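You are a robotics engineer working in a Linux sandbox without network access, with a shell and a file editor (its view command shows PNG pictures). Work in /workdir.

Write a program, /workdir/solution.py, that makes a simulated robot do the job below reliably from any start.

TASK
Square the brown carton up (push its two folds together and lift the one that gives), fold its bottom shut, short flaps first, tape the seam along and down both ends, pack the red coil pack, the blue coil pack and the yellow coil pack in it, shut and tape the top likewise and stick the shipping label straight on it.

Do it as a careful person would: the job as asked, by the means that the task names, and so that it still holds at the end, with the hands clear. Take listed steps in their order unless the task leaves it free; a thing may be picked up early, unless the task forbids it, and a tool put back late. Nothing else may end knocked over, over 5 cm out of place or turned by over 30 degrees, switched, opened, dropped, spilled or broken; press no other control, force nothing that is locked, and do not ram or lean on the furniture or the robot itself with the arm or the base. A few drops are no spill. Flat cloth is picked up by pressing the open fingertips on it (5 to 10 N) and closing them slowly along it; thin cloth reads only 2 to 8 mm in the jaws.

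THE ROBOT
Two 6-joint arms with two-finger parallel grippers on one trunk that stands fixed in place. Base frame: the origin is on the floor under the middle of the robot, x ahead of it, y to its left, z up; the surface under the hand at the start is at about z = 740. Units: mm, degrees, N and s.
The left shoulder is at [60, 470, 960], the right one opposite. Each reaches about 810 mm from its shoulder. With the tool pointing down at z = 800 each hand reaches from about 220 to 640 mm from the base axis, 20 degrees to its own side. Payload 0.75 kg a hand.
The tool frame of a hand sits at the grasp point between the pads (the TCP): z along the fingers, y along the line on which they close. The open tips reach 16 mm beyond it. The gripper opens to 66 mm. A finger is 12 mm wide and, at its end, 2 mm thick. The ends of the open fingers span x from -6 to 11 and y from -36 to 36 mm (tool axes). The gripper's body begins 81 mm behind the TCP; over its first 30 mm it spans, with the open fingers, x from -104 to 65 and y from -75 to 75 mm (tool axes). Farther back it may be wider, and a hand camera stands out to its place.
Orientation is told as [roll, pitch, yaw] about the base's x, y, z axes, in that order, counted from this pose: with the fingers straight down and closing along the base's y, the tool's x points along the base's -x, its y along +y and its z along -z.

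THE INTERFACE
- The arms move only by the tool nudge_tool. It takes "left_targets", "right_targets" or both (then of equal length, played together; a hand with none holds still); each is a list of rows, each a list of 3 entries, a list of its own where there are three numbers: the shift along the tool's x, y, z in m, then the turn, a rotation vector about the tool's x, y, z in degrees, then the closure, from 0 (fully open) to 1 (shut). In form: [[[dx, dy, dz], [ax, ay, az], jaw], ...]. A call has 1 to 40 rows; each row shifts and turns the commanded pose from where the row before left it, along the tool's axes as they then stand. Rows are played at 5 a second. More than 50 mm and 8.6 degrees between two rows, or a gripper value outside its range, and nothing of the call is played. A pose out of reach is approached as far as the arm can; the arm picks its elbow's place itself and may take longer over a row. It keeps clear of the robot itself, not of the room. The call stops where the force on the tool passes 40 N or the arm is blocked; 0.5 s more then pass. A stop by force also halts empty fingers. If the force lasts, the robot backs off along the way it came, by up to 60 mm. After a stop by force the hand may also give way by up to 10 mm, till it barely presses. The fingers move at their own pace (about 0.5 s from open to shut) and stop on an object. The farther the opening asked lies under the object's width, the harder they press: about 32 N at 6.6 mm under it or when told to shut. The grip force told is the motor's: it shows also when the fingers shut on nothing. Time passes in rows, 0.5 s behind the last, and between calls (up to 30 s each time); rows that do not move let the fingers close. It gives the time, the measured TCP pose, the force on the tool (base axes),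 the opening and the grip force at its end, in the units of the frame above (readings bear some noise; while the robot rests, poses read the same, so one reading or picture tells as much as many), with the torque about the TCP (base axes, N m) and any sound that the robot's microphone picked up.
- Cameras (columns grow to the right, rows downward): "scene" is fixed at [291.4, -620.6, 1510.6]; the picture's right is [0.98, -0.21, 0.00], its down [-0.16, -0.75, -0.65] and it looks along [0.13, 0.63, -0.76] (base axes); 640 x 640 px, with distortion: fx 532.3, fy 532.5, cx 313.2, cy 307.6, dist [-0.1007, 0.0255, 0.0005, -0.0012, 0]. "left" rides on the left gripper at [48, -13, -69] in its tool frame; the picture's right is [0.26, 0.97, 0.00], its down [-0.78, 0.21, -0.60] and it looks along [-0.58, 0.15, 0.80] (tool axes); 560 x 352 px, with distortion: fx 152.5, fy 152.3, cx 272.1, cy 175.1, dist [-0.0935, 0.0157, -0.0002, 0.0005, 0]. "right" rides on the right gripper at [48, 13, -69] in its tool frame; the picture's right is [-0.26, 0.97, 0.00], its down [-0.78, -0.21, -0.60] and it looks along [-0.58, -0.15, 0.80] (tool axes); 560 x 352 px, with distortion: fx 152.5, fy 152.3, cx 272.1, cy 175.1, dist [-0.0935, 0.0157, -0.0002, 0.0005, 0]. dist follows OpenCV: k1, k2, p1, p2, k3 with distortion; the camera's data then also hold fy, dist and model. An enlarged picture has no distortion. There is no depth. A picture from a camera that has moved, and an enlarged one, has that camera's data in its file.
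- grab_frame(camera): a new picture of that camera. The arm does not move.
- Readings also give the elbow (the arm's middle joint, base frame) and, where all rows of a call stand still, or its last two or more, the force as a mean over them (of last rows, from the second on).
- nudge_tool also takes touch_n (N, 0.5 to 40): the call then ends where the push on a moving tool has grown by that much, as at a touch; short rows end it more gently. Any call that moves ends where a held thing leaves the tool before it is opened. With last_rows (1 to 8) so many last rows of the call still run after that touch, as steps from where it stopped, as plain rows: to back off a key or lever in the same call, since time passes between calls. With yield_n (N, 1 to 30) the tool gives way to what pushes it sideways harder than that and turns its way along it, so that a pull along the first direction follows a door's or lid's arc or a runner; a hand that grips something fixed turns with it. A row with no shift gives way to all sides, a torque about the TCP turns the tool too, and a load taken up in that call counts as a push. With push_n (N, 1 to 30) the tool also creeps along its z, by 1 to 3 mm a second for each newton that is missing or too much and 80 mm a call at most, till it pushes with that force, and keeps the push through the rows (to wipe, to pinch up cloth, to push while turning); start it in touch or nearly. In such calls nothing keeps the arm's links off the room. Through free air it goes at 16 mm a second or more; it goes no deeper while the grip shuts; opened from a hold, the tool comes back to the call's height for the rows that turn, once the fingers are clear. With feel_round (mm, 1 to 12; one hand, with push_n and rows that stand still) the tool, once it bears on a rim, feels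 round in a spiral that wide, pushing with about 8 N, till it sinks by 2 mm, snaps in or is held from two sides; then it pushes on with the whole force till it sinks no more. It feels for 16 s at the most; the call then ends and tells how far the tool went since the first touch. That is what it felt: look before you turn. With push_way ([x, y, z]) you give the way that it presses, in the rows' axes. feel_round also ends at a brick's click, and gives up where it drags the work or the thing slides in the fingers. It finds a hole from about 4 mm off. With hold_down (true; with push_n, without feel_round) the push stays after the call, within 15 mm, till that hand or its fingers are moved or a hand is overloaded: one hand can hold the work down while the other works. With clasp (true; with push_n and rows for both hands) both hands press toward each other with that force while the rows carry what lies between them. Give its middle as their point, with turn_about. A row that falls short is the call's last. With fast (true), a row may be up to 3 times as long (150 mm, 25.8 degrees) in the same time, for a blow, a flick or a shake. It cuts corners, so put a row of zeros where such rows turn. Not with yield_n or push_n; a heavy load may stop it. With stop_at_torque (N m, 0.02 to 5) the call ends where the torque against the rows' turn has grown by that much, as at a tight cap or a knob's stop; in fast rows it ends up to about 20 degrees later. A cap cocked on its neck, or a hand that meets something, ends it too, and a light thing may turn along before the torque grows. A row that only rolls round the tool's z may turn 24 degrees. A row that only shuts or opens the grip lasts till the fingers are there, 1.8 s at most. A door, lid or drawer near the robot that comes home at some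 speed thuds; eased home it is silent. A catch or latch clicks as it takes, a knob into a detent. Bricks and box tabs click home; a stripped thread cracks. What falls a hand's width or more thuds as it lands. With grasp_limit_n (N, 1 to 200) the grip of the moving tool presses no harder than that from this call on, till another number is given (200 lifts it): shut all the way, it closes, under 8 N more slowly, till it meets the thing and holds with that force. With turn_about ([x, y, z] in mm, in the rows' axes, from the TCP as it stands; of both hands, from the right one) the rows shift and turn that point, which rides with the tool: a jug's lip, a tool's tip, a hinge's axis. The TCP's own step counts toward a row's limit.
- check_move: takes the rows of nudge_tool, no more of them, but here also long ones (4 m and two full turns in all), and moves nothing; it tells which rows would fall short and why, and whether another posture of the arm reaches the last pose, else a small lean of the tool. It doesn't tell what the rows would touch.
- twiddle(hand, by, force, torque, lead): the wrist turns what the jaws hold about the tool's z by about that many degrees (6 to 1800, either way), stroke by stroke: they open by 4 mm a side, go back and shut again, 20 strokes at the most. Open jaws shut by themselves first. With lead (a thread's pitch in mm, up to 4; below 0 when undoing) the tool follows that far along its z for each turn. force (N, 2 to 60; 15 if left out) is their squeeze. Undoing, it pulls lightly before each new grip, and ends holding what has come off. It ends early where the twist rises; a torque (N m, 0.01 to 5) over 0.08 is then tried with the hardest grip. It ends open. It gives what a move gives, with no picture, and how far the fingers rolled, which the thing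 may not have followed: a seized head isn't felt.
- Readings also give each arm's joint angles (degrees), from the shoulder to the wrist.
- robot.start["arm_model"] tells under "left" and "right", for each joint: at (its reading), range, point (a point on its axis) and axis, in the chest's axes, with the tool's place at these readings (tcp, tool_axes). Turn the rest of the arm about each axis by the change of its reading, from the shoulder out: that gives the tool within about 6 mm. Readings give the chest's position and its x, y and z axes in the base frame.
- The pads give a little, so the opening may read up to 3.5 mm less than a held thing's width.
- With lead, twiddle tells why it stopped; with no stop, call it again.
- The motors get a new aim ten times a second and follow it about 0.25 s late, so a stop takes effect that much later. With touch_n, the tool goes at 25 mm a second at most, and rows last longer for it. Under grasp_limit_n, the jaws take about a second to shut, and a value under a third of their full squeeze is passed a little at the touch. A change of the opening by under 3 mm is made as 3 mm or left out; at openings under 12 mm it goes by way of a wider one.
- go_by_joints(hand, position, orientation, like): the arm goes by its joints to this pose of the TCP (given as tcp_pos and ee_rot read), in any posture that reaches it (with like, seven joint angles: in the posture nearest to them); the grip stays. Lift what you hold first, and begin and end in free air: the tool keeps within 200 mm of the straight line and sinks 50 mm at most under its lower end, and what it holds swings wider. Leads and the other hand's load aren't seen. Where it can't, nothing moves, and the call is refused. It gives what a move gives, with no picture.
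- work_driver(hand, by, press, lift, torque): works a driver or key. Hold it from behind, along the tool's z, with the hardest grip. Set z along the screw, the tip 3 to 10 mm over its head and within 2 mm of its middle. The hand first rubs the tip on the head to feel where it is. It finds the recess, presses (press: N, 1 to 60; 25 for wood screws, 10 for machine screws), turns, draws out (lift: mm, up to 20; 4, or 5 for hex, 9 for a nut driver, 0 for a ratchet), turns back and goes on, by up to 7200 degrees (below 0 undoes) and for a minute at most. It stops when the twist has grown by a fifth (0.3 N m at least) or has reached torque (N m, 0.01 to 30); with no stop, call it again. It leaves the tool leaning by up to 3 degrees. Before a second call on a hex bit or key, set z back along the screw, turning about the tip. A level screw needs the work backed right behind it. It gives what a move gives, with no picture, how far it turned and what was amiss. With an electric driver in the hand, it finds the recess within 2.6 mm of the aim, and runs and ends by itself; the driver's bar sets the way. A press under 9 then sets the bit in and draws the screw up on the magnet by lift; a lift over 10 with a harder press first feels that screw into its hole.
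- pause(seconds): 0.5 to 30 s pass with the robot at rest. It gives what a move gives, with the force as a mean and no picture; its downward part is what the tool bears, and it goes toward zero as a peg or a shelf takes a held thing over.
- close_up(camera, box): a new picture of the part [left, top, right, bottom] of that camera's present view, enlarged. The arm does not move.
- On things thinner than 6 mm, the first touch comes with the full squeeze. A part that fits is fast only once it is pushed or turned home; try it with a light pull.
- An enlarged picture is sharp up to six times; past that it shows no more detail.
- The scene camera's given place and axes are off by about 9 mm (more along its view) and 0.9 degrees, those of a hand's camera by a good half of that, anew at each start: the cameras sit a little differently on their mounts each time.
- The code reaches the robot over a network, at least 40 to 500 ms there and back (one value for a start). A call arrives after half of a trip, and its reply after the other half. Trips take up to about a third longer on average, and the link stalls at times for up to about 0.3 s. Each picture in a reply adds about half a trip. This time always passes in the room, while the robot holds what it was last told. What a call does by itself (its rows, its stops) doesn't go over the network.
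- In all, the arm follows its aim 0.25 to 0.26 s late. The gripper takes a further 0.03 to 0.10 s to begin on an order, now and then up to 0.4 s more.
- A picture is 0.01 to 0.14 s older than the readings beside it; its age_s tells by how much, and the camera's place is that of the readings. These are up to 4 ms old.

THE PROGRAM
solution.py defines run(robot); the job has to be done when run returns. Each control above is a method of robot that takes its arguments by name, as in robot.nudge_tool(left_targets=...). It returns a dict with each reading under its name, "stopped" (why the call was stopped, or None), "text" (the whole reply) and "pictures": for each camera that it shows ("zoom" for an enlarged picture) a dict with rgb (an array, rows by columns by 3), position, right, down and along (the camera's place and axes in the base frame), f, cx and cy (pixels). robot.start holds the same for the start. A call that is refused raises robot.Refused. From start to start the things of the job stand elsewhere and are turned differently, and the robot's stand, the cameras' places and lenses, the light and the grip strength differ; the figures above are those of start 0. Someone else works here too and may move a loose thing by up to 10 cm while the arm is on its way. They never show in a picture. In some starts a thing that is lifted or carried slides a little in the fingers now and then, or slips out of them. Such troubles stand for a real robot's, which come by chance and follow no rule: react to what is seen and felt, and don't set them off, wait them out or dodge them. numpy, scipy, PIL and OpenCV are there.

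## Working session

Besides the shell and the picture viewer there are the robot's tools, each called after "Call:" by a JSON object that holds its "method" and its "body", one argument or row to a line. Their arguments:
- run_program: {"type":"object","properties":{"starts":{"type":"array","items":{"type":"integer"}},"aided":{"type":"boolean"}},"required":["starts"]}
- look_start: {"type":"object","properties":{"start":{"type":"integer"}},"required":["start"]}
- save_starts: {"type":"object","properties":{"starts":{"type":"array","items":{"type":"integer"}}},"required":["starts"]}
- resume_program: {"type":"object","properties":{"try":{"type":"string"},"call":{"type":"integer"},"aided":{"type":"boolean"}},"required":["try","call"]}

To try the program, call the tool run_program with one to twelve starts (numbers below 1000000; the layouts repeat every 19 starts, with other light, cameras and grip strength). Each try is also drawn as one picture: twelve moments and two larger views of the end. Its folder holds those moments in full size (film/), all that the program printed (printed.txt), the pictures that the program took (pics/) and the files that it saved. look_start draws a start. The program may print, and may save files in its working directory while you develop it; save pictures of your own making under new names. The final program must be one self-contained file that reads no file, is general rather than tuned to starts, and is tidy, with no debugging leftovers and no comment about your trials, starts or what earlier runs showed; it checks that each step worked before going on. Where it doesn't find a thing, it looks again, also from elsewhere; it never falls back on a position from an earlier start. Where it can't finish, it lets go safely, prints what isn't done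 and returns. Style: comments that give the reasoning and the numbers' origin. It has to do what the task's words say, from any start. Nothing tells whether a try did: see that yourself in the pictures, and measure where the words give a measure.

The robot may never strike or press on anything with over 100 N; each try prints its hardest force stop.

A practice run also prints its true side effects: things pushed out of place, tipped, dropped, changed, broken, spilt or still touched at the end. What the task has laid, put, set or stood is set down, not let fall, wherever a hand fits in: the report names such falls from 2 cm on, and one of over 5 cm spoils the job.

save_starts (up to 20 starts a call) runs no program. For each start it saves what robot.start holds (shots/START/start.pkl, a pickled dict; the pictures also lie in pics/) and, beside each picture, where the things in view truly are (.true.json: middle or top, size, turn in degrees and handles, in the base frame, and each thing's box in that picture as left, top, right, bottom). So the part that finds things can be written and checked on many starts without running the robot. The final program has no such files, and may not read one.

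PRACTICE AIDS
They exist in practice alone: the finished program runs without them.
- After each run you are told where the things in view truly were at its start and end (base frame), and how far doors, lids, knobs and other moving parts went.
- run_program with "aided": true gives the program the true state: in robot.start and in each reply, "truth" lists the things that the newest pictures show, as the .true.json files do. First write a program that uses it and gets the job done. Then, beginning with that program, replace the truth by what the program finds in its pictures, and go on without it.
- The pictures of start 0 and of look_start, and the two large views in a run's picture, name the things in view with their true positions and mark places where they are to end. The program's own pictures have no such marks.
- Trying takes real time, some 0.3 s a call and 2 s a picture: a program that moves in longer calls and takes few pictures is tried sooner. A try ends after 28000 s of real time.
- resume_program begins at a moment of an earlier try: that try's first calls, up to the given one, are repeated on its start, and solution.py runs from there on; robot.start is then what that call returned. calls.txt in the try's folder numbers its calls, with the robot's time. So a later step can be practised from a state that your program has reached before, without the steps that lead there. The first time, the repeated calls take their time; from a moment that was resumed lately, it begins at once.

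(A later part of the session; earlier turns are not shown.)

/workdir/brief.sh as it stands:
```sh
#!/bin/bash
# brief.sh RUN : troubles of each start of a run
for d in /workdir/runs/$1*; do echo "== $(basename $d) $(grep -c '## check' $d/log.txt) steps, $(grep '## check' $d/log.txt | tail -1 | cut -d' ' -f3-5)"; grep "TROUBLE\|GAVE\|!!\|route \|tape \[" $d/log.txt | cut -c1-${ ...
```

Call:
{"method": "run_program", "body": {
  "starts": [0,1,3,7],
  "aided": true
}}

```text
start 0: the program ran to its end; ended at 592 s after 251 calls; force stops 0; side effects: order carton front bottom is still touched; picture: runs/093_start0/film.png
truly, at the start (base frame, mm): brown carton middle [365.0, -100.0, 742.0], turned -88.0 degrees; red coil pack middle [360.0, 329.0, 766.0], turned -102.0 degrees; brown carton inside top [320.0, -102.0, 819.0], turned -88.0 degrees; blue coil pack middle [339.0, 244.0, 766.0], turned -105.0 degrees; yellow coil pack middle [318.0, 158.0, 766.0], turned -102.0 degrees; shipping label middle [567.0, -227.0, 815.0], turned -78.0 degrees; grey pack tray middle [339.0, 244.0, 747.0], turned -104.0 degrees; brown carton left wall middle [363.0, -65.0, 749.0], turned to 2.0 degrees (shut 90.0, open 0.0); brown carton left bottom flap middle [279.0, -68.0, 749.0], turned to 0.0 degrees (shut 90.0, open 0.0); brown carton front bottom flap middle [276.0, -103.0, 742.0], turned to 0.0 degrees (shut 90.0, open 0.0); brown carton left top flap middle [448.0, -61.0, 749.0], turned to 0.0 degrees (shut 90.0, open 0.0); brown carton back wall middle [370.0, -249.0, 751.0], turned to 178.0 degrees (shut 90.0, open 0.0); brown carton front top flap middle [454.0, -96.0, 742.0], turned to 0.0 degrees (shut 90.0, open 0.0); brown carton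 back bottom flap middle [282.0, -253.0, 751.0], turned to 0.0 degrees (shut 90.0, open 0.0); brown carton back top flap middle [459.0, -246.0, 751.0], turned to 0.0 degrees (shut 90.0, open 0.0); brown carton right wall middle [372.0, -285.0, 744.0], turned to 2.0 degrees (shut 90.0, open 0.0)
truly, at the end (base frame, mm): brown carton middle [272.0, -97.0, 791.0], turned -88.0 degrees; red coil pack middle [360.0, 329.0, 766.0], turned -102.0 degrees; blue coil pack middle [339.0, 244.0, 766.0], turned -105.0 degrees; yellow coil pack middle [318.0, 158.0, 766.0], turned -102.0 degrees; shipping label middle [567.0, -227.0, 815.0], turned -78.0 degrees; brown carton back bottom flap middle [254.0, -110.0, 967.0], turned to 0.0 degrees (shut 90.0, open 0.0); brown carton right bottom flap middle [230.0, -217.0, 896.0], turned to -0.0 degrees (shut 90.0, open 0.0); brown carton back wall middle [335.0, -107.0, 931.0], turned to 95.0 degrees (shut 90.0, open 0.0); brown carton right wall middle [308.0, -214.0, 861.0], turned to 85.0 degrees (shut 90.0, open 0.0); brown carton left bottom flap middle [222.0, 7.0, 896.0], turned to 0.0 degrees (shut 90.0, open 0.0); brown carton left wall middle [299.0, 10.0, 861.0], turned to 85.0 degrees (shut 90.0, open 0.0); brown carton back top flap middle [416.0, -104.0, 895.0], turned to -0.7 degrees (shut 90.0, open 0.0); brown carton right top flap middle [385.0, -211.0, 826.0], turned to 0.2 degrees (shut 90.0, open 0.0); brown carton left top flap middle [377.0, 13.0, 827.0], turned to 0.0 degrees (shut 90.0, open 0.0); brown carton front bottom flap middle [191.0, -100.0, 829.0], turned to 1.5 degrees (shut 90.0, open 0.0); brown carton front top flap middle [353.0, -94.0, 756.0], turned to 1.7 degrees (shut 90.0, open 0.0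)
truly, parts that move: brown carton left wall turns from 90 (shut) to 0 (open) degrees: 2 at the start, 2 to 135 on the way, 85 at the end; brown carton left bottom flap turns from 90 (shut) to 0 (open) degrees: 0 at the start, 0 to 0 on the way, 0 at the end; brown carton front bottom flap turns from 90 (shut) to 0 (open) degrees: 0 at the start, 0 to 1.8 on the way, 1.5 at the end; brown carton left top flap turns from 90 (shut) to 0 (open) degrees: 0 at the start, 0 to 0 on the way, 0 at the end; brown carton back wall turns from 90 (shut) to 0 (open) degrees: 178 at the start, 45 to 178 on the way, 95 at the end; brown carton front top flap turns from 90 (shut) to 0 (open) degrees: 0 at the start, 0 to 9.2 on the way, 1.7 at the end; brown carton back bottom flap turns from 90 (shut) to 0 (open) degrees: 0 at the start, 0 to 0 on the way, 0 at the end; brown carton back top flap turns from 90 (shut) to 0 (open) degrees: 0 at the start, -1 to 0.5 on the way, -0.7 at the end
stand it bottom up: the carton does not look as it should
stand it bottom up: the carton does not look as it should
stand it bottom up: the carton does not look as it should
stand it bottom up: the carton does not look as it should
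stand it bottom up: the carton does not look as it should

start 1: the program ran to its end; ended at 1589 s after 741 calls; force stops 0; side effects: none; picture: runs/093_start1/film.png
truly, at the start (base frame, mm): brown carton middle [397.0, -78.0, 742.0], turned -102.0 degrees; red coil pack middle [388.0, 315.0, 766.0], turned -95.0 degrees; brown carton inside top [354.0, -69.0, 818.0], turned -102.0 degrees; blue coil pack middle [378.0, 228.0, 766.0], turned -98.0 degrees; yellow coil pack middle [367.0, 141.0, 766.0], turned -95.0 degrees; shipping label middle [640.0, -225.0, 815.0], turned -85.0 degrees; brown carton left bottom flap middle [322.0, -26.0, 748.0], turned to 0.0 degrees (shut 90.0, open 0.0); brown carton front bottom flap middle [310.0, -60.0, 742.0], turned to 0.0 degrees (shut 90.0, open 0.0); brown carton left wall middle [405.0, -44.0, 748.0], turned to 2.0 degrees (shut 90.0, open 0.0); brown carton back bottom flap middle [279.0, -206.0, 751.0], turned to 0.0 degrees (shut 90.0, open 0.0); brown carton back wall middle [365.0, -225.0, 751.0], turned to 178.0 degrees (shut 90.0, open 0.0); brown carton left top flap middle [488.0, -62.0, 748.0], turned to 0.0 degrees (shut 90.0, open 0.0); brown carton front top flap middle [484.0, -97.0, 742.0], turned to 0.0 degrees (shut 90.0, open 0.0); brown carton back top flap middle [452.0, -244.0, 751.0], turned to 0.0 degrees (shut 90.0, open 0.0); grey pack tray middle [378.0, 228.0, 747.0], turned -97.0 degrees; label feeder middle [666.0, -223.0, 777.0], turned -85.0 degrees
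truly, at the end (base frame, mm): brown carton middle [453.0, -63.0, 792.0], turned -80.0 degrees; shipping label middle [345.0, -83.0, 845.0], turned 9.0 degrees; brown carton right top flap middle [390.0, -149.0, 839.0], turned to 89.9 degrees (shut 90.0, open 0.0); brown carton right wall middle [397.0, -187.0, 792.0], turned to 89.7 degrees (shut 90.0, open 0.0); grey pack tray middle [378.0, 228.0, 747.0], turned -97.0 degrees; brown carton back top flap middle [340.0, -83.0, 843.0], turned to 90.2 degrees (shut 90.0, open 0.0); brown carton front top flap middle [416.0, -70.0, 843.0], turned to 90.2 degrees (shut 90.0, open 0.0); blue work shirt middle [626.0, 338.0, 784.0], its own corners (two of the hem, then the upper outer ends) [[533.0, 330.0, 743.0], [636.0, 355.0, 742.0], [545.0, 214.0, 752.0], [558.0, 397.0, 741.0]], the middle of its top edge [734.0, 306.0, 745.0], 12% lying open; red tape gun middle [387.0, -514.0, 769.0], turned -99.0 degrees; brown carton back wall middle [302.0, -90.0, 792.0], turned to 90.3 degrees (shut 90.0, open 0.0); brown carton left top flap middle [365.0, -4.0, 839.0], turned to 89.9 degrees (shut 90.0, open 0.0); brown carton left wall middle [359.0, 34.0, 792.0], turned to 89.7 degrees (shut 90.0, open 0.0); label feeder middle [666.0, -223.0, 777.0], turned -85.0 degrees; grey work shirt middle [638.0, -571.0, 786.0], its own corners (two of the hem, then the upper outer ends) [[733.0, -613.0, 742.0], [704.0, -595.0, 741.0], [735.0, -532.0, 770.0], [733.0, -544.0, 744.0]], the middle of its top edge [580.0, -549.0, 820.0], 12% lying open
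truly, parts that move: brown carton left bottom flap turns from 90 (shut) to 0 (open) degrees: 0 at the start, 0 to 126.4 on the way, 89.7 at the end; brown carton front bottom flap turns from 90 (shut) to 0 (open) degrees: 0 at the start, -1.2 to 90.4 on the way, 90 at the end; brown carton left wall turns from 90 (shut) to 0 (open) degrees: 2 at the start, 2 to 135 on the way, 89.7 at the end; brown carton back bottom flap turns from 90 (shut) to 0 (open) degrees: 0 at the start, -0.7 to 90.3 on the way, 90 at the end; brown carton back wall turns from 90 (shut) to 0 (open) degrees: 178 at the start, 45 to 178 on the way, 90.3 at the end; brown carton left top flap turns from 90 (shut) to 0 (open) degrees: 0 at the start, 0 to 126.1 on the way, 89.9 at the end; brown carton front top flap turns from 90 (shut) to 0 (open) degrees: 0 at the start, -1.4 to 90.3 on the way, 90.2 at the end; brown carton back top flap turns from 90 (shut) to 0 (open) degrees: 0 at the start, -1.4 to 90.3 on the way, 90.2 at the end
stand it bottom up: the carton does not stay square

start 3: the program ran to its end; ended at 850 s after 374 calls; force stops 0; side effects: none; picture: runs/093_start3/film.png
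truly, at the start (base frame, mm): red coil pack middle [395.0, 283.0, 766.0], turned -102.0 degrees; brown carton inside top [404.0, -73.0, 818.0], turned -113.0 degrees; blue coil pack middle [375.0, 197.0, 766.0], turned -104.0 degrees; yellow coil pack middle [354.0, 112.0, 766.0], turned -101.0 degrees; shipping label middle [590.0, -368.0, 815.0], turned -100.0 degrees; grey pack tray middle [375.0, 197.0, 747.0], turned -103.0 degrees; brown carton back bottom flap middle [305.0, -194.0, 751.0], turned to 0.0 degrees (shut 90.0, open 0.0); brown carton right bottom flap middle [295.0, -228.0, 744.0], turned to -0.0 degrees (shut 90.0, open 0.0); brown carton back wall middle [387.0, -229.0, 751.0], turned to 178.0 degrees (shut 90.0, open 0.0); brown carton left bottom flap middle [381.0, -25.0, 748.0], turned to 0.0 degrees (shut 90.0, open 0.0); brown carton right wall middle [374.0, -261.0, 744.0], turned to 2.0 degrees (shut 90.0, open 0.0); brown carton front bottom flap middle [363.0, -56.0, 742.0], turned to 0.0 degrees (shut 90.0, open 0.0); brown carton back top flap middle [469.0, -263.0, 751.0], turned to 0.0 degrees (shut 90.0, open 0.0); brown carton left wall middle [459.0, -58.0, 748.0], turned to 2.0 degrees (shut 90.0, open 0.0); brown carton right top flap middle [452.0, -294.0, 744.0], turned to -0.0 degrees (shut 90.0, open 0.0); brown carton front top flap middle [527.0, -125.0, 742.0], turned to 0.0 degrees (shut 90.0, open 0.0)
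truly, at the end (base frame, mm): brown carton middle [380.0, -146.0, 866.0], turned -34.0 degrees; yellow coil pack middle [354.0, 112.0, 766.0], turned -101.0 degrees; shipping label middle [590.0, -368.0, 815.0], turned -100.0 degrees; brown carton front bottom flap middle [380.0, -145.0, 955.0], turned to 0.7 degrees (shut 90.0, open 0.0); brown carton right bottom flap middle [535.0, -167.0, 951.0], turned to -0.0 degrees (shut 90.0, open 0.0); brown carton right wall middle [536.0, -167.0, 866.0], turned to 67.4 degrees (shut 90.0, open 0.0); brown carton back bottom flap middle [508.0, -61.0, 955.0], turned to 0.0 degrees (shut 90.0, open 0.0); brown carton left bottom flap middle [352.0, -40.0, 951.0], turned to 0.3 degrees (shut 90.0, open 0.0); brown carton front top flap middle [380.0, -145.0, 778.0], turned to 0.8 degrees (shut 90.0, open 0.0); grey pack tray middle [375.0, 197.0, 747.0], turned -103.0 degrees; brown carton right top flap middle [535.0, -167.0, 782.0], turned to -0.0 degrees (shut 90.0, open 0.0); brown carton back wall middle [508.0, -61.0, 866.0], turned to 112.6 degrees (shut 90.0, open 0.0); brown carton left wall middle [352.0, -39.0, 866.0], turned to 67.4 degrees (shut 90.0, open 0.0); label feeder middle [616.0, -372.0, 777.0], turned -100.0 degrees; blue work shirt middle [626.0, 288.0, 784.0], its own corners (two of the hem, then the upper outer ends) [[533.0, 280.0, 743.0], [636.0, 305.0, 742.0], [545.0, 164.0, 752.0], [558.0, 347.0, 741.0]], the middle of its top edge [734.0, 256.0, 745.0], 12% lying open; red tape gun middle [347.0, -569.0, 769.0], turned -56.0 degrees
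truly, parts that move: brown carton back bottom flap turns from 90 (shut) to 0 (open) degrees: 0 at the start, 0 to 0 on the way, 0 at the end; brown carton right bottom flap turns from 90 (shut) to 0 (open) degrees: -0 at the start, -0 to -0 on the way, -0 at the end; brown carton back wall turns from 90 (shut) to 0 (open) degrees: 178 at the start, 45 to 178 on the way, 112.6 at the end; brown carton left bottom flap turns from 90 (shut) to 0 (open) degrees: 0 at the start, 0 to 0.4 on the way, 0.3 at the end; brown carton right wall turns from 90 (shut) to 0 (open) degrees: 2 at the start, 2 to 135 on the way, 67.4 at the end; brown carton front bottom flap turns from 90 (shut) to 0 (open) degrees: 0 at the start, 0 to 0.7 on the way, 0.7 at the end; brown carton back top flap turns from 90 (shut) to 0 (open) degrees: 0 at the start, 0 to 0.2 on the way, 0.2 at the end; brown carton left wall turns from 90 (shut) to 0 (open) degrees: 2 at the start, 2 to 135 on the way, 67.4 at the end
fold the bottom's short flaps: the right arm does not reach the work
fold the bottom's short flaps: the right arm does not reach the work
fold the bottom's short flaps: the right arm does not reach the work
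fold the bottom's short flaps: the right arm does not reach the work
fold the bottom's short flaps: the right arm does not reach the work

start 7: the program ran to its end; ended at 2471 s after 1113 calls; force stops 0; side effects: none; picture: runs/093_start7/film.png
truly, at the start (base frame, mm): red coil pack middle [399.0, 278.0, 766.0], turned -89.0 degrees; brown carton inside top [374.0, -125.0, 818.0], turned -90.0 degrees; blue coil pack middle [399.0, 190.0, 766.0], turned -91.0 degrees; yellow coil pack middle [399.0, 102.0, 766.0], turned -88.0 degrees; shipping label middle [633.0, -335.0, 815.0], turned -90.0 degrees; brown carton left bottom flap middle [334.0, -90.0, 748.0], turned to 0.0 degrees (shut 90.0, open 0.0); brown carton front bottom flap middle [330.0, -125.0, 742.0], turned to 0.0 degrees (shut 90.0, open 0.0); grey pack tray middle [399.0, 190.0, 747.0], turned -90.0 degrees; brown carton left wall middle [419.0, -90.0, 748.0], turned to 2.0 degrees (shut 90.0, open 0.0); brown carton back bottom flap middle [330.0, -275.0, 751.0], turned to 0.0 degrees (shut 90.0, open 0.0); brown carton back wall middle [419.0, -275.0, 751.0], turned to 178.0 degrees (shut 90.0, open 0.0); brown carton right bottom flap middle [334.0, -310.0, 744.0], turned to -0.0 degrees (shut 90.0, open 0.0); brown carton left top flap middle [504.0, -90.0, 748.0], turned to 0.0 degrees (shut 90.0, open 0.0); brown carton right wall middle [419.0, -310.0, 744.0], turned to 2.0 degrees (shut 90.0, open 0.0); brown carton front top flap middle [508.0, -125.0, 742.0], turned to 0.0 degrees (shut 90.0, open 0.0); brown carton back top flap middle [508.0, -275.0, 751.0], turned to 0.0 degrees (shut 90.0, open 0.0)
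truly, at the end (base frame, mm): brown carton middle [460.0, -108.0, 792.0], turned -36.0 degrees; shipping label middle [633.0, -335.0, 815.0], turned -90.0 degrees; brown carton back top flap middle [394.0, -202.0, 843.0], turned to 90.1 degrees (shut 90.0, open 0.0); brown carton right top flap middle [476.0, -213.0, 839.0], turned to 90.0 degrees (shut 90.0, open 0.0); brown carton back wall middle [372.0, -233.0, 792.0], turned to 90.4 degrees (shut 90.0, open 0.0); brown carton front top flap middle [438.0, -139.0, 843.0], turned to 90.3 degrees (shut 90.0, open 0.0); brown carton right wall middle [507.0, -236.0, 792.0], turned to 89.6 degrees (shut 90.0, open 0.0); brown carton left top flap middle [356.0, -128.0, 839.0], turned to 90.0 degrees (shut 90.0, open 0.0); grey pack tray middle [399.0, 190.0, 747.0], turned -90.0 degrees; blue work shirt middle [626.0, 288.0, 784.0], its own corners (two of the hem, then the upper outer ends) [[533.0, 280.0, 743.0], [636.0, 305.0, 742.0], [545.0, 164.0, 752.0], [558.0, 347.0, 741.0]], the middle of its top edge [734.0, 256.0, 745.0], 12% lying open; brown carton left wall middle [325.0, -106.0, 792.0], turned to 89.6 degrees (shut 90.0, open 0.0); label feeder middle [659.0, -335.0, 777.0], turned -90.0 degrees
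truly, parts that move: brown carton left bottom flap turns from 90 (shut) to 0 (open) degrees: 0 at the start, 0 to 126.8 on the way, 89.7 at the end; brown carton front bottom flap turns from 90 (shut) to 0 (open) degrees: 0 at the start, -1.2 to 90.3 on the way, 90 at the end; brown carton left wall turns from 90 (shut) to 0 (open) degrees: 2 at the start, 2 to 135 on the way, 89.6 at the end; brown carton back bottom flap turns from 90 (shut) to 0 (open) degrees: 0 at the start, 0 to 90.3 on the way, 90 at the end; brown carton back wall turns from 90 (shut) to 0 (open) degrees: 178 at the start, 45 to 178 on the way, 90.4 at the end; brown carton right bottom flap turns from 90 (shut) to 0 (open) degrees: -0 at the start, -0 to 126.3 on the way, 89.7 at the end; brown carton left top flap turns from 90 (shut) to 0 (open) degrees: 0 at the start, -0.8 to 126.5 on the way, 90 at the end; brown carton right wall turns from 90 (shut) to 0 (open) degrees: 2 at the start, 2 to 135 on the way, 89.6 at the end
tape the top: the tape does not cover the seam and both ends
tape the top: the tape does not cover the seam and both ends
tape the top: the tape does not cover the seam and both ends
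tape the top: the tape does not cover the seam and both ends
tape the top: the tape does not cover the seam and both ends
```

```bash
cd /workdir; W=330 ./brief.sh 093; grep -v "check\|^~" runs/093_start0/log.txt | cut -c1-200 | head -40
```

```text
== 093_start0 3 steps, s3 call 108
[141] TROUBLE stand it bottom up: the carton does not look as it should ['stand_bottom_up1854', 'tumble1846', 'measure1716']
GAVE UP stand it bottom up
== 093_start1 20 steps, s20 call 741
[167] TROUBLE stand it bottom up: the carton does not stay square ['stand_bottom_up1855', 'true_up1873']
[312] tape [72. -3.] [ 1. -2. -5.] -146,-43:![  4  -4 -13] -128,-43F3:r -128,-29F4:r -128,-10F4:r -96,16:r -50,16:r![12 -2  0] 25,16:rrrrr 70,16:rr 82,16:r 92,16:r 128,-6F-12:r 128,-28F-14:r 128,-43F-14:r 128,-43F-12:s 165,-33:![-19  -1   7]
[650] tape [71.  2.] [-0. -1. -4.] -146,-43:![  1  -4 -15] -128,-43F5:r -128,-29F6:r -128,-10F6:r -130,-8:r -101,16:r -96,16:r -50,16:r![11  0 -3] 25,16:rrrr 70,16:rr 82,16:r 96,16:r 134,-6:![-9  3 -1] 128,-6F-9:r 128,-28F-11:r 128,-43F-11:r 128,-43F-9:s 165,-33:![-18  -1  -1]
== 093_start3 4 steps, s4 call 215
[281] TROUBLE fold the bottom's short flaps: the right arm does not reach the work ['crease1878', 'approach1724', 'approach1092']
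[317] TROUBLE fold the bottom's short flaps: the right arm does not reach the work ['crease1877', 'bring1962', 'slide1944', 'approach1724', 'approach1092']
[331] TROUBLE fold the bottom's short flaps: the right arm does not reach the work ['crease1877', 'bring1962', 'slide1944', 'approach1724', 'approach1092']
[345] TROUBLE fold the bottom's short flaps: the right arm does not reach the work ['crease1877', 'bring1962', 'slide1944', 'approach1724', 'approach1092']
[359] TROUBLE fold the bottom's short flaps: the right arm does not reach the work ['crease1877', 'bring1962', 'slide1944', 'approach1724', 'approach1092']
GAVE UP fold the bottom's short flaps
== 093_start7 14 steps, s14 call 624
[350] tape [73.  0.] [ 1.  1. -6.] -146,-43:![  2  -3 -13] -128,-43F3:r -128,-29F4:r -128,-10F4:r![-11   0   0] -96,16:r -50,16:r 25,16:rrrrr 70,16:rr 82,16:r 92,16:r 128,-6F-12:![9 1 1] 128,-6F-15:r 128,-43F-17:r![ 6 -1 -9] 128,-43F-15:![ 9 -1 -9] 128,-43F-15:s 165,-33:![-11  -3   5]
[711] tape [73.  1.] [-2.  0. -4.] -146,-43:![  1  -3 -11] -128,-43F3:r -128,-29F6:r -128,-10F6:r -130,-8:r -96,16:r -50,16:r 25,16:rrrrr 70,16:rr 82,16:r 100,16:r 128,-6F-12:r 128,-43F-14:r 128,-43F-12:![ 5 -1 -9] 128,-43F-12:s![ 2 -2 -9]
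[729] TROUBLE tape the top: the tape does not cover the seam and both ends ['seal2042']
[803] tape [74. -2.] [-0. -5. -6.] -146,-43:![  3  -4 -13] -128,-43F3:r -128,-29F4:r -128,-10F4:r -101,16:r -96,16:r -50,16:rr 25,16:rrrr 70,16:rr 82,16:r 96,16:r 128,-6F-12:r 128,-43F-14:r 128,-43F-12:s![  8  -1 -10]
[821] TROUBLE tape the top: the tape does not cover the seam and both ends ['seal2042']
[896] tape [75. -4.] [ 1. -1. -5.] -146,-43:![  4  -3 -12] -128,-43F5:r -128,-29F6:r -128,-10F6:r -96,16:r -50,16:rr![-9  1  3] 25,16:rrrr 70,16:rr 82,16:r 96,16:r 128,-6F-12:r![ 8  2 10] 128,-43F-14:r 128,-43F-12:![ 10  -1 -10] 128,-43F-12:![ 11  -3 -10] 128,-43F-12:s![ 10  -3 -10]
[914] TROUBLE tape the top: the tape does not cover the seam and both ends ['seal2042']
[990] tape [74. -7.] [-1. -1. -4.] -146,-43:![  5  -4 -11] -128,-43F5:r -128,-29F6:r -128,-10F6:r -96,16:r![-10   1   1] -50,16:rr![-10   0   2] 25,16:rrrr 70,16:rr 82,16:r 96,16:r 128,-6F-9:![11  2  1] 128,-6F-12:![11 -1  9] 128,-6F-15:r 128,-28F-17:r![ 7  1 -9] 128,-43F-17:r 128,-43F-15:![11 -2 -9] 128,-43F-15:s![ 12  -3 -11] 
[1008] TROUBLE tape the top: the tape does not cover the seam and both ends ['seal2042']
[1083] tape [73. -4.] [-1. -1. -5.] -146,-43:![  5  -7 -13] -128,-43F3:r -128,-10F6:r -96,16:r![-10   2   3] -50,16:rr![-9  1  4] 25,16:rrrr 70,16:rr 82,16:r 92,16:r 128,-6F-9:![11  1 -1] 128,-6F-12:![11 -1  9] 128,-6F-15:r 128,-28F-17:r![  9   2 -10] 128,-43F-17:r![ 9 -1 -9] 128,-43F-15:![ 9 -3 -7] 128,-43F-15:s
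[1101] TROUBLE tape the top: the tape does not cover the seam and both ends ['seal2042']
GAVE UP tape the top
[41] find red tape gun 130 (374,-511,-103) [ 0.6 -0.2  0.6]
[52] find red tape gun 130 (345,-624,-52) [ 0.2 -2.3  0.5]
[65] seen (366.6,-157.2) -99.1 w2 f[0 0 0 0] 0.98 d [ 8. 19.] true [ 366.6 -156.5  746. ] -98.8 lb0 rb0 bb0 Fb0 lt0 rt0 Ft0 bt0 lw2
[78] seen (365.2,-171.3) -99.5 w2 f[0 0 0 0] 0.98 d [ 5. 29.] true [ 365.1 -170.5  746. ] -99.1 lb0 rb0 Fb0 bb0 lt0 rt0 Ft0 bt0 lw2
[88] force [12. 36.] ['attempt2210', 'square1790']
[89] force [16. 35.] ['attempt2210', 'square1790']
[99] force [ 6. 31.] ['attempt2210', 'square1813']
[108] seen (377.5,-103.8) -99.2 w84 f[0 0 0 0] 1.00 d [ 0. -6.] true [ 379.  -104.   818.5] -99.0 bb0 lb0 rb0 bt0 lt0 rt0 lw84
[127] seen (358.8,-99.0) -86.6 w90 f[33 68 -2  4] 0.26 d [-11.   1.] true [ 308.  -103.5  862. ] -87.2 bb0 lb0 rb0 lt0 bt-1 rt0 lw85
[133] seen (371.4,-95.9) -89.5 w98 f[ 40 -10   6   9] 0.42 d [1. 4.] true [ 308.  -103.5  862. ] -87.2 bb0 rb0 lb0 lt0 bt-1 rt0 lw85
[133] seen (346.8,-92.7) -77.7 w77 f[ 44 -22   0   4] 0.40 d [-23.   7.] true [ 308.  -103.5  862. ] -87.2 bb0 rb0 lb0 lt0 bt-1 rt0 lw85
[141] seen (368.5,-98.0) -87.0 w88 f[41 36 -1 12] 0.30 d [-2.  2.] true [ 308.  -103.5  862. ] -87.2 bb0 rb0 lb0 Fb2 bt-1 lt0 rt0 lw85
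[141] seen (306.3,-94.9) -90.3 w93 f[ 43   6 -11  17] 0.37 d [-64.   5.] true [ 308.  -103.5  862. ] -87.2 bb0 rb0 lb0 Fb2 bt-1 lt0 rt0 lw85
[141] TROUBLE stand it bottom up: the carton does not look as it should ['stand_bottom_up1854', 'tumble1846', 'measure1716']
[141] recover
[151] seen (367.3,-101.1) -91.8 w81 f[0 0 0 0] 0.32 d [-10.   3.] true [ 308.  -103.   861.5] -87.1 bb0 rb0 lb0 Fb2 bt-1 lt0 rt0 lw85
[151] seen (345.7,-99.5) -87.1 w96 f[30 -2 -2  9] 0.35 d [-24.   1.] true [ 308.  -103.   861.5] -87.1 bb0 rb0 lb0 Fb2 bt-1 lt0 rt0 lw85
[157] seen (364.6,-94.9) -89.2 w83 f[0 0 0 0] 0.26 d [-13.   9.] true [ 308.  -103.   861.5] -87.1 rb0 bb0 lb0 lt0 rt0 bt-1 lw85
[157] seen (289.9,-95.8) -89.1 w83 f[0 0 0 0] 0.29 d [-88.   8.] true [ 308.  -103.   861.5] -87.1 rb0 bb0 lb0 lt0 rt0 bt-1 lw85
[157] seen (350.4,-99.6) -81.4 w90 f[48 -9  3  4] 0.28 d [-20.   0.] true [ 308.  -103.   861.5] -87.1 rb0 bb0 lb0 lt0 rt0 bt-1 lw85
[157] seen (327.8,-93.6) -80.7 w82 f[ 31 -15   0  15] 0.40 d [-42.   6.] true [ 308.  -103.   861.5] -87.1 rb0 bb0 lb0 lt0 rt0 bt-1 lw85
[163] seen (362.4,-100.1) -90.1 w85 f[0 0 0 0] 0.35 d [-15.   4.] true [ 308.  -103.   861.5] -87.1 bb0 rb0 lb0 Fb2 bt-1 lt0 rt0 lw85
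[163] seen (351.0,-88.3) -177.0 w76 f[0 0 0 0] 0.30 d [-26.  16.] true [ 308.  -103.   861.5] -87.1 bb0 rb0 lb0 Fb2 bt-1 lt0 rt0 lw85
[163] seen (353.7,-93.5) -86.6 w86 f[60 29 13  0] 0.41 d [-16.   7.] true [ 308.  -103.   861.5] -87.1 bb0 rb0 lb0 Fb2 bt-1 lt0 rt0 lw85
[163] seen (306.3,-126.2) -178.1 w91 f[-11   0  16  22] 0.35 d [-64. -26.] true [ 308.  -103.   861.5] -87.1 bb0 rb0 lb0 Fb2 bt-1 lt0 rt0 lw85
[163] recover
[173] seen (367.2,-101.1) -92.1 w81 f[0 0 0 0] 0.32 d [-10.   3.] true [ 308.5 -103.   861.5] -87.4 bb0 rb0 lb0 Fb2 bt-1 lt0 rt0 lw85
[173] seen (347.0,-99.2) -86.8 w96 f[30 78 -2 10] 0.36 d [-23.   1.] true [ 308.5 -103.   861.5] -87.4 bb0 rb0 lb0 Fb2 bt-1 lt0 rt0 lw85
[179] seen (363.5,-95.0) -89.8 w83 f[0 0 0 0] 0.27 d [-14.   9.] true [ 308.5 -103.   861.5] -87.4 rb0 bb0 lb0 lt0 rt0 bt-1 lw85
[179] seen (290.2,-95.6) -89.2 w83 f[0 0 0 0] 0.29 d [-87.   8.] true [ 308.5 -103.   861.5] -87.4 rb0 bb0 lb0 lt0 rt0 bt-1 lw85
[179] seen (353.2,-99.2) -83.0 w91 f[47 -8  1  4] 0.29 d [-17.   1.] true [ 308.5 -103.   861.5] -87.4 rb0 bb0 lb0 lt0 rt0 bt-1 lw85
[179] seen (327.8,-92.7) -80.7 w81 f[ 31 -16   0  15] 0.39 d [-42.   7.] true [ 308.5 -103.   861.5] -87.4 rb0 bb0 lb0 lt0 rt0 bt-1 lw85
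[185] seen (363.0,-100.3) -90.2 w85 f[0 0 0 0] 0.35 d [-15.   3.] true [ 308.5 -103.   861.5] -87.4 bb0 rb0 lb0 Fb2 bt-1 rt0 lt0 lw85
[185] seen (350.5,-108.5) -176.8 w82 f[0 0 0 0] 0.33 d [-27.  -5.] true [ 308.5 -103.   861.5] -87.4 bb0 rb0 lb0 Fb2 bt-1 rt0 lt0 lw85
[185] seen (340.8,-93.6) -86.6 w87 f[ 47  30  11 -10] 0.45 d [-29.   6.] true [ 308.5 -103.   861.5] -87.4 bb0 rb0 lb0 Fb2 bt-1 rt0 lt0 lw85
[185] seen (311.0,-122.9) -168.4 w82 f[-9  0 10 21] 0.22 d [-59. -23.] true [ 308.5 -103.   861.5] -87.4 bb0 rb0 lb0 Fb2 bt-1 rt0 lt0 lw85
[185] recover
[195] seen (367.0,-100.9) -92.1 w81 f[0 0 0 0] 0.33 d [-11.   3.] true [ 308.5 -103.   861.5] -87.4 bb0 rb0 lb0 Fb2 bt-1 lt0 rt0 lw85
[195] seen (343.7,-99.7) -86.9 w95 f[30 -4 -1  8] 0.36 d [-26.   0.] true [ 308.5 -103.   861.5] -87.4 bb0 rb0 lb0 Fb2 bt-1 lt0 rt0 lw85
[201] seen (366.5,-95.3) -89.9 w83 f[0 0 0 0] 0.27 d [-11.   9.] true [ 308.5 -103.   861.5] -87.4 rb0 bb0 lb0 lt0 rt0 bt-1 lw85
```

View /workdir/runs/093_start1/film.png

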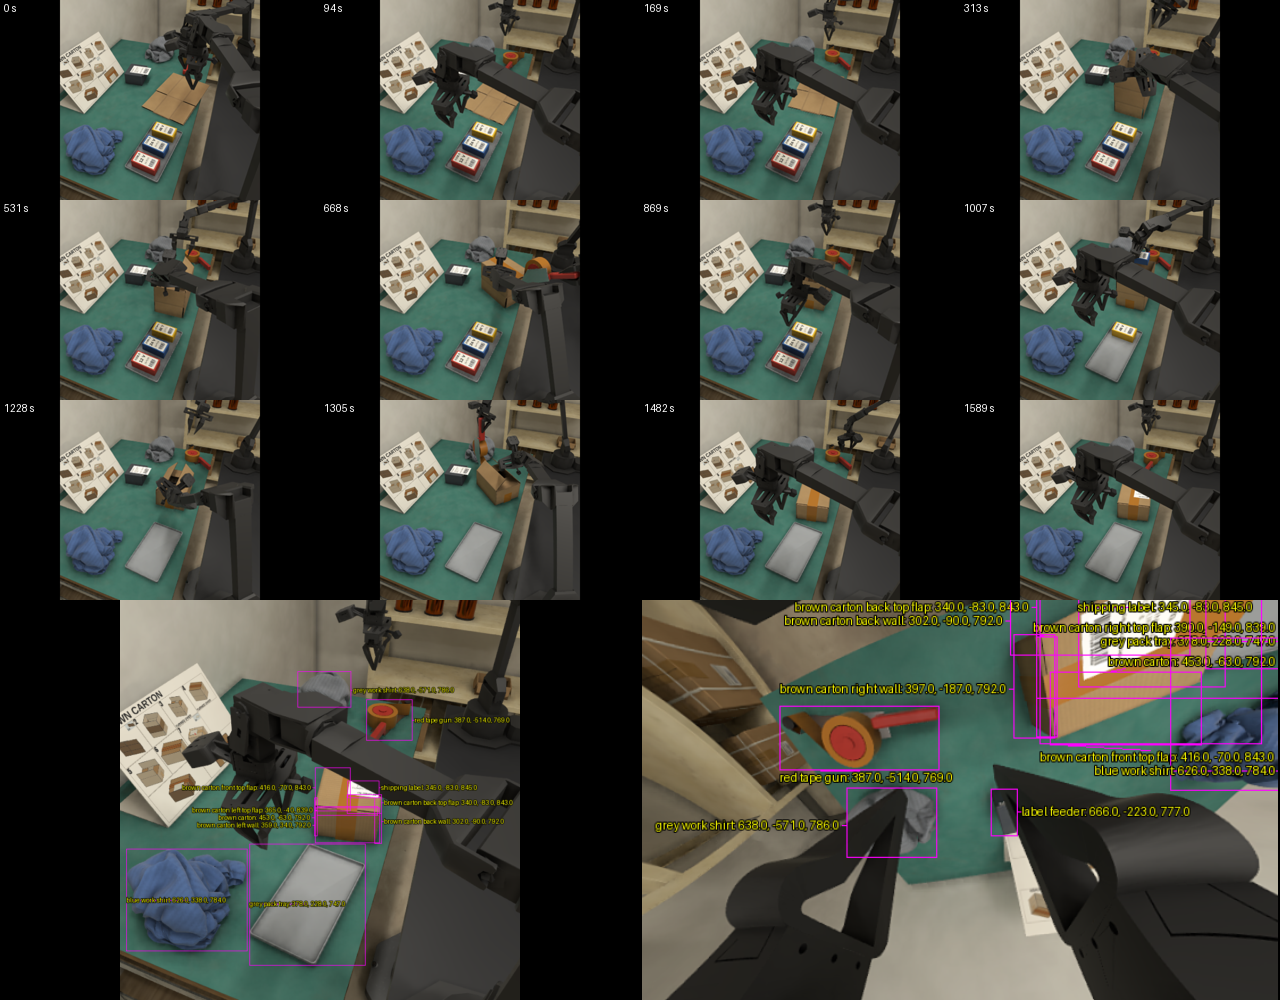

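```bash
cd /workdir && cat film.sh; ls runs/093_start0/film runs/093_start0/pics | tr '\n' ' ' | cut -c1-900; sed -n '108,128p' runs/093_start0/calls.txt | cut -c1-160
```

```text
#!/bin/bash
# film.sh first last [x0 y0 x1 y1]: cropped film frames of the last run -> tmp/z.png
python3 - "$@" <<'P'
import sys,glob
from PIL import Image,ImageDraw
d=sorted(glob.glob('/workdir/runs/*'))[-1]; a=[int(v) for v in sys.argv[1:]]; fs=sorted(glob.glob(d+'/film/*.png'))[a[0]:a[1]+1]; box=a[2:] or [200,70,460,330]
w=400; h=w*(box[3]-box[1])//(box[2]-box[0]); n=min(3,len(fs)); o=Image.new('RGB',(w*n,h*((len(fs)+2)//3)))
for i,f in enumerate(fs):
    im=Image.open(f).convert('RGB').crop(box).resize((w,h),Image.LANCZOS); ImageDraw.Draw(im).text((2,2),f.split('/')[-1],fill='red'); o.paste(im,(w*(i%3),h*(i//3)))
o.save('/workdir/tmp/z.png')
P
runs/093_start0/film: 00_0s.png 01_25s.png 02_56s.png 03_99s.png 04_123s.png 05_154s.png 06_182s.png 07_222s.png 08_291s.png 09_388s.png 10_487s.png 11_592s.png  runs/093_start0/pics: 000_left.json 000_left.png 000_right.json 000_right.png 000_scene.json 000_scene.png 006_left.json 006_left.png 009_left.json 009_left.png 012_left.json 012_left.png 015_left.json 015_left.png 018_left.json 018_left.png 021_left.json 021_left.png 025_left.json 025_left.png 028_left.json 028_left.png 031_right.json 031_right.png 035_right.json 035_right.png 038_right.json 038_right.png 041_right.json 041_right.png 044_right.json 044_right.png 048_right.json 048_right.png 051_right.json 051_right.png 054_right.json 054_right.png 055_scene.json 055_scene.png 058_right.json 058_right.png 062_right.json 062_right.png 063_scene.json 063_scene.png 071_right.json 071_right.png 075_right.json 075_right.png 076_scene
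108 272.8 s grab_frame
109 279.3 s nudge_tool
110 283.2 s nudge_tool
111 285.0 s go_by_joints
112 290.8 s nudge_tool
113 291.0 s grab_frame
114 291.5 s grab_frame
115 291.9 s grab_frame
116 294.2 s nudge_tool
117 295.4 s nudge_tool
118 297.2 s nudge_tool
119 304.3 s nudge_tool
120 306.5 s nudge_tool
121 309.5 s nudge_tool
122 316.5 s nudge_tool
123 316.8 s grab_frame
124 320.0 s nudge_tool
125 320.2 s grab_frame
126 324.4 s nudge_tool
127 324.7 s grab_frame
128 328.2 s nudge_tool
```

```bash
cd /workdir && grep -v "check" runs/093_start3/log.txt | cut -c1-190 | head -40;  grep "seen" runs/093_start1/log.txt | cut -c1-190 | head -14
```

```text
[39] find red tape gun 130 (382,-529,-104) [-1.7 -0.1  0. ]
[50] find red tape gun 130 (349,-567,-56) [-1.3 -1.   0.1]
[63] seen (389.2,-168.2) -98.4 w2 f[0 0 0 0] 0.99 d [ -5. -21.] true [ 389.3 -167.9  746. ] -98.3 rb0 bb0 lb0 Fb0 rt0 bt0 lt0 Ft0 lw2
[76] seen (401.0,-210.9) -89.0 w3 f[0 0 0 0] 1.00 d [18. -3.] true [ 401.5 -210.9  746. ] -88.9 lb0 rb0 Fb0 bb0 rt0 bt0 lt0 lw2
[89] seen (395.2,-213.1) -87.9 w2 f[0 0 0 0] 1.00 d [ 5. -2.] true [ 396.  -213.4  746. ] -87.6 lb0 rb0 bb0 Fb0 rt0 bt0 lt0 lw2
[102] seen (395.8,-215.6) -87.4 w3 f[0 0 0 0] 1.00 d [0. 7.] true [ 396.5 -215.4  746. ] -87.3 lb0 Fb0 rb0 bb0 rt0 lt0 lw2
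[115] seen (395.8,-215.5) -87.4 w2 f[0 0 0 0] 1.00 d [-0.  8.] true [ 396.6 -215.9  746. ] -87.3 lb0 Fb0 rb0 bb0 rt0 lt0 bt0 lw2
[128] seen (395.8,-215.7) -87.4 w2 f[0 0 0 0] 1.00 d [-0.  7.] true [ 397.1 -215.9  746. ] -87.1 lb0 Fb0 rb0 bb0 rt0 lt0 lw2
[141] seen (396.0,-216.2) -87.2 w2 f[0 0 0 0] 1.00 d [-0.  7.] true [ 397.1 -215.9  746. ] -87.1 lb0 Fb0 rb0 bb0 rt0 lt0 bt0 lw2
[154] seen (395.9,-216.4) -87.2 w2 f[0 0 0 0] 1.00 d [-0.  7.] true [ 397.1 -215.9  746. ] -87.1 lb0 Fb0 rb0 bb0 rt0 lt0 lw2
[165] force [32. 11.] ['attempt2210', 'square1795']
[166] force [35. 23.] ['attempt2210', 'square1813']
[167] force [32. 17.] ['attempt2210', 'square1813']
[183] seen (392.9,-152.0) -88.0 w86 f[0 0 0 0] 0.98 d [  1. -10.] true [ 392.7 -152.9  818.5] -87.6 bb0 lb0 rb0 Fb1 bt0 lt0 rt0 lw85
[200] seen (400.6,-146.6) -88.7 w86 f[ 2 -1  1  1] 0.96 d [1. 3.] true [ 401.1 -147.4  866. ] -88.4 lb0 rb0 bb0 Fb1 lt0 rt0 lw85
[215] seen (401.3,-146.9) -89.1 w90 f[ 1 -2  1  2] 0.95 d [ 1. -0.] true [ 401.6 -147.4  866. ] -89.1 lb0 rb0 Fb1 bb0 lt0 rt0 Ft1 lw90
[232] seen (399.7,-107.9) -75.6 w72 f[ 2 -1  0  2] 0.99 d [-1. -1.] true [ 399.9 -108.4  866. ] -75.4 lb0 Fb1 rb0 bb0 lt0 rt0 Ft1 lw71
[250] seen (403.0,-118.6) -80.6 w84 f[ 1  8  9 -1] 0.50 d [ 10. -10.] true [ 426.9 -111.2  866. ] -67.3 lb0 Fb1 rb0 bb0 lt0 Ft1 rt0 lw70
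[256] seen (399.9,-117.9) -93.8 w97 f[  2   7 -10  -8] 0.38 d [ 7. -9.] true [ 426.9 -111.2  866. ] -67.3 lb0 rb0 Fb1 bb0 lt0 rt0 lw70
[256] seen (426.6,-110.7) -67.2 w70 f[ 2 -2 -1  2] 0.96 d [34. -2.] true [ 426.9 -111.2  866. ] -67.3 lb0 rb0 Fb1 bb0 lt0 rt0 lw70
[274] seen (422.7,-115.7) -84.8 w68 f[  3  -6 -14  -3] 0.17 d [-0.  6.] true [ 432.9 -109.2  866. ] -51.2 lb0 Fb1 rb0 bb0 lt0 Ft1 rt0 lw70
[280] seen (429.8,-114.8) -83.3 w103 f[  9   6  16 -20] 0.29 d [7. 7.] true [ 432.9 -109.2  866. ] -51.2 lb0 rb0 bb0 Fb1 lt0 rt0 bt0 lw70
[280] seen (432.2,-108.7) -51.3 w70 f[ 2  0 -1  2] 0.98 d [10. 13.] true [ 432.9 -109.2  866. ] -51.2 lb0 rb0 bb0 Fb1 lt0 rt0 bt0 lw70
~ fold 432,-109,-51 -30
[281] TROUBLE fold the bottom's short flaps: the right arm does not reach the work ['crease1878', 'approach1724', 'approach1092']
[281] recover
[291] seen (431.4,-107.7) -51.6 w70 f[-1  0  2  2] 0.90 d [-1.  1.] true [ 432.9 -109.2  866. ] -51.2 lb0 rb0 Fb1 bb0 rt0 lt0 lw70
[310] seen (418.7,-116.3) -86.7 w97 f[15 -9 -4 -9] 0.19 d [-0.  6.] true [444.4 -99.6 866. ] -34.5 lb0 Fb1 bb0 rb0 lt0 Ft1 bt0 lw67
[316] seen (436.3,-123.0) -93.3 w60 f[-1  1 -5 19] 0.24 d [17. -1.] true [444.4 -99.6 866. ] -34.5 lb0 bb0 Fb1 rb0 lt0 bt0 Ft1 lw67
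[316] seen (443.0,-98.1) -34.3 w67 f[ 2  0 -1  2] 0.98 d [24. 24.] true [444.4 -99.6 866. ] -34.5 lb0 bb0 Fb1 rb0 lt0 bt0 Ft1 lw67
[317] TROUBLE fold the bottom's short flaps: the right arm does not reach the work ['crease1877', 'bring1962', 'slide1944', 'approach1724', 'approach1092']
[317] recover
[330] seen (442.9,-98.9) -34.2 w67 f[ 2  1 -1  2] 0.97 d [-0. -1.] true [444.4 -99.6 866. ] -34.5 lb0 rb0 Fb1 bb0 lt0 rt0 Ft1 lw67
[331] TROUBLE fold the bottom's short flaps: the right arm does not reach the work ['crease1877', 'bring1962', 'slide1944', 'approach1724', 'approach1092']
[331] recover
[344] seen (443.1,-99.1) -34.1 w67 f[-2  0 -2  2] 0.98 d [ 0. -0.] true [444.4 -99.6 866. ] -34.5 lb0 rb0 Fb1 bb0 lt0 rt0 Ft1 lw67
[345] TROUBLE fold the bottom's short flaps: the right arm does not reach the work ['crease1877', 'bring1962', 'slide1944', 'approach1724', 'approach1092']
[345] recover
[358] seen (443.5,-98.8) -34.0 w67 f[ 2  1 -2  2] 0.98 d [0. 0.] true [444.4 -99.6 866. ] -34.5 lb0 rb0 Fb1 bb0 lt0 rt0 Ft1 lw67
[359] TROUBLE fold the bottom's short flaps: the right arm does not reach the work ['crease1877', 'bring1962', 'slide1944', 'approach1724', 'approach1092']
[63] seen (388.3,-176.9) -92.3 w2 f[0 0 0 0] 1.00 d [11.  6.] true ? lb0 Fb0 bb0 bt0 lt0 Ft0 lw2
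[76] seen (391.6,-190.9) -88.3 w2 f[0 0 0 0] 1.00 d [4. 4.] true ? lb0 bb0 Fb0 bt0 lt0 Ft0 lw2
[105] seen (393.4,-117.0) -88.3 w92 f[0 0 0 0] 1.00 d [ 4. -1.] true [ 392.8 -118.4  819. ] -88.5 lb0 bb0 rb0 Fb0 lt0 bt0 rt0 lw92
[122] seen (391.4,-93.6) -88.8 w82 f[ 2 -3  1  0] 0.98 d [1. 6.] true [392.2 -96.4 866. ] -89.3 lb0 rb0 bb0 Fb0 lt0 rt0 lw82
[137] seen (394.4,-94.8) -88.6 w86 f[ 1 -1 -3  2] 0.91 d [ 3. -1.] true [392.7 -95.9 866. ] -89.0 lb0 rb0 Fb0 bb0 lt0 rt0 lw86
[152] seen (393.0,-96.4) -88.8 w87 f[1 1 0 1] 0.94 d [-1. -2.] true [393.2 -96.4 866. ] -89.3 rb0 lb0 Fb0 bb0 lt0 Ft0 rt0 lw87
[167] seen (393.2,-97.1) -88.8 w87 f[ 1 -1 -1  1] 0.95 d [ 0. -1.] true [393.2 -97.9 866. ] -89.3 rb0 lb0 Fb0 bb0 lt0 Ft0 rt0 lw88
[177] seen (392.5,-96.0) -88.9 w88 f[ 2 -2  1  0] 0.98 d [-1.  1.] true [393.2 -97.9 866. ] -89.3 lb0 rb0 bb0 Fb0 lt0 rt0 lw88
[195] seen (392.8,-95.3) -87.8 w88 f[73 72  1  1] 0.94 d [0. 1.] true [393.2 -97.4 866. ] -87.8 lb76 rb75 Fb0 bb0 lt0 rt0 Ft1 lw88
[229] seen (394.8,-97.7) -87.0 w88 f[85 84 45 47] 0.99 d [ 2. -2.] true [395.2 -98.9 866. ] -87.8 rb88 lb88 Fb44 bb46 lt0 Ft0 rt0 lw89
[249] seen (365.1,-187.5) -35.0 w90 f[85 84 43 42] 0.89 d [-3. -3.] true [ 366.4 -189.6  866. ] -35.1 lb86 Fb44 rb86 bb45 lt0 rt0 Ft0 lw90
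[330] seen (365.5,-188.2) -34.7 w90 f[90 90 87 88] 0.95 d [ 0. -1.] true [ 366.4 -189.6  866. ] -35.1 lb90 rb90 Fb90 bb90 lt0 rt0 Ft0 lw90
[350] seen (380.4,-170.8) -80.6 w90 f[90 90 87 92] 0.92 d [ 4. -1.] true [ 380.2 -172.   866. ] -80.3 rb90 lb90 Fb90 bb90 lt0 rt0 Ft0 lw90
[371] seen (371.8,-170.4) -80.2 w89 f[90 90 90 90] 0.95 d [ 2. -0.] true [ 371.7 -171.5  819. ] -80.0 lb90 bb90 Fb90 bt1 lt0 rt0 lw90
```

```bash
cd /workdir && cat tmp/tv.py; grep "seen" runs/093_start7/log.txt | tail -7 | cut -c1-170; python3 tmp/tv.py 093_start7:729
```

```text
"""tv.py RUN N.. : rectified top and end walls from the measure views"""
import sys; sys.path.insert(0,'/workdir/src')
from rig import *
def rect(v,c,o,a,b,A,B,img=None):
    P=c.point(*o)+A[None,:,None]*(c.point(*a)-c.centre)+B[:,None,None]*(c.point(*b)-c.centre)
    uv=v.pixels(P).astype(np.float32); return cv2.remap(v.rgb if img is None else img,uv[...,0],uv[...,1],cv2.INTER_LINEAR)
if __name__=='__main__':
  rows=[]
  for arg in sys.argv[1:]:
    r,n=arg.split(':'); d=sorted(glob.glob(f'/workdir/runs/{r}*'))[0]
    D=pickle.load(open(f'{d}/m{int(n):03d}.pkl','rb')); V=unpack_views(D['views'],D['casts'],D['errors']); c=D['found']
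    B=np.arange(85,-85,-1.); A=np.arange(-115,115,1.); H=np.arange(0,100,1.)
    def strip(f):
        return np.hstack([np.clip(rect(V[2],c,(-END,0,TOP),(0,0,-1),(0,1,0),H[::-1],B,f(V[2]))*f.k,0,255).astype(np.uint8),rect(V[0],c,(0,0,TOP),(1,0,0),(0,1,0),A,B,f(V[0])),np.clip(rect(V[1],c,(END,0,TOP),(0,0,-1),(0,1,0),H,B,f(V[1]))*f.k,0,255).astype(np.uint8)])
    f=lambda v:v.rgb; f.k=2.
    g=lambda v:np.repeat(np.clip((-v.hues[...,1]+v.hues[...,0])*150,0,255).astype(np.uint8)[...,None],3,2); g.k=1.
    rows.append(np.hstack([strip(f),strip(g)]))
  cv2.imwrite('/workdir/tmp/z.png',cv2.resize(np.vstack(rows),None,fx=1.3,fy=1.3)[...,::-1])
[831] seen (409.3,-163.4) -35.6 w91 f[90 90 75 91] 0.83 d [-1.  0.] true [ 410.  -163.8  792. ] -35.6 lt90 rt90 bt90 Ft90 lw90
[914] seen (410.0,-163.4) -35.6 w91 f[90 90 75 90] 0.79 d [ 1. -0.] true [ 410.  -163.8  792. ] -35.6 lt90 rt90 bt90 Ft90 lw90
[924] seen (409.7,-163.5) -35.5 w91 f[90 90 76 90] 0.83 d [-0. -0.] true [ 410.  -163.8  792. ] -35.6 lt90 rt90 bt90 Ft90 lw90
[1008] seen (410.6,-163.9) -35.3 w90 f[90 90 75 90] 0.79 d [ 1. -0.] true [ 410.5 -164.3  792. ] -35.2 lt90 rt90 bt90 Ft90 lw90
[1018] seen (410.3,-164.1) -35.3 w91 f[90 90 76 90] 0.82 d [-0. -0.] true [ 410.5 -164.3  792. ] -35.2 lt90 rt90 bt90 Ft90 lw90
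[1101] seen (411.4,-164.4) -35.2 w91 f[90 90 76 90] 0.79 d [ 1. -0.] true [ 411.5 -165.3  792. ] -35.2 lt90 rt90 bt90 Ft90 lw90
[1111] seen (411.1,-164.5) -35.3 w91 f[90 90 75 90] 0.82 d [-0. -0.] true [ 411.5 -165.3  792. ] -35.2 lt90 rt90 bt90 Ft90 lw90
```

View /workdir/tmp/z.png

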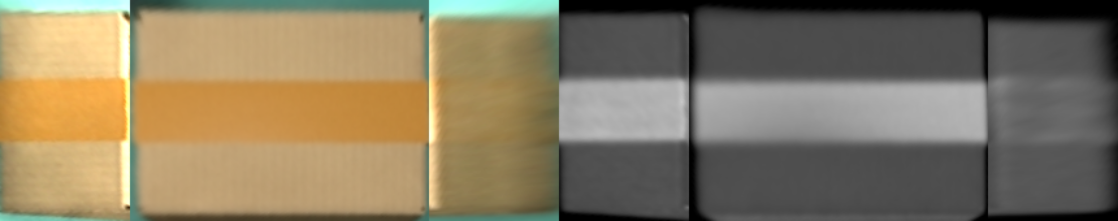

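```bash
cd /workdir && cat tmp/mv.py | head -30; python3 tmp/mv.py 093_start7 729
```

```text
"""mv.py RUN N.. : draw measurements (refitted); unexplained points red"""
import sys; sys.path.insert(0,'/workdir/src')
from rig import *
ims=[]; d=sorted(glob.glob(f'/workdir/runs/{sys.argv[1]}*'))[0]
for n in sys.argv[2:]:
    D=pickle.load(open(f'{d}/m{int(n):03d}.pkl','rb')); V=unpack_views(D['views'],D['casts'],D['errors'])
    room=D.get('room') or pickle.load(open(d+'/state_parked.pkl','rb'))[0].room; c,sh=find_carton(D['expected'],V,room); print(n,cs(c),round(sh,2))
    for v in V:
        o=v.outline(*carton_masks(v),c.shape(),60,room.on_bare_table); im=draw(v,c.shape(),[],2,(255,255,255)); u=(v.pixels(c.centre)*2).astype(int); h=250 if v.camera!='scene' else 230
        if o.sights.shape[1]:
            r=misses(c.shape(),[o]); ok=misses(c.shape(),[o],1)>r+.05; print('  ',v.camera,len(r),np.percentile(r,[5,25,50,75,95]),round(ok.mean(),2))
            for p,a,k in zip(v.pixels(v.origin+o.sights[0]@v.axes.T*300),r,ok): cv2.circle(im,tuple(int(x) for x in (p+.5)*2),2,(255,255,0) if not k else (0,255,255) if abs(a)<3 else (255,0,0),-1)
        im=np.pad(im,((h,h),(h,h),(0,0)))[u[1]:u[1]+2*h,u[0]:u[0]+2*h] if (u>0).all() else im
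        ims.append(cv2.resize(im,(380,380),interpolation=cv2.INTER_AREA))
save(ims,3)
729 (409.2,-162.9) -35.7 w90 f[90 90 75 92] 0.81
   right 178 [-2.2 -0.9 -0.7 -0.3  1.2] 1.0
   right 131 [-3.5 -3.  -1.1 -0.3  0.1] 0.99
   left 237 [-7.6 -1.  -0.5 -0.1  4.2] 0.98
```

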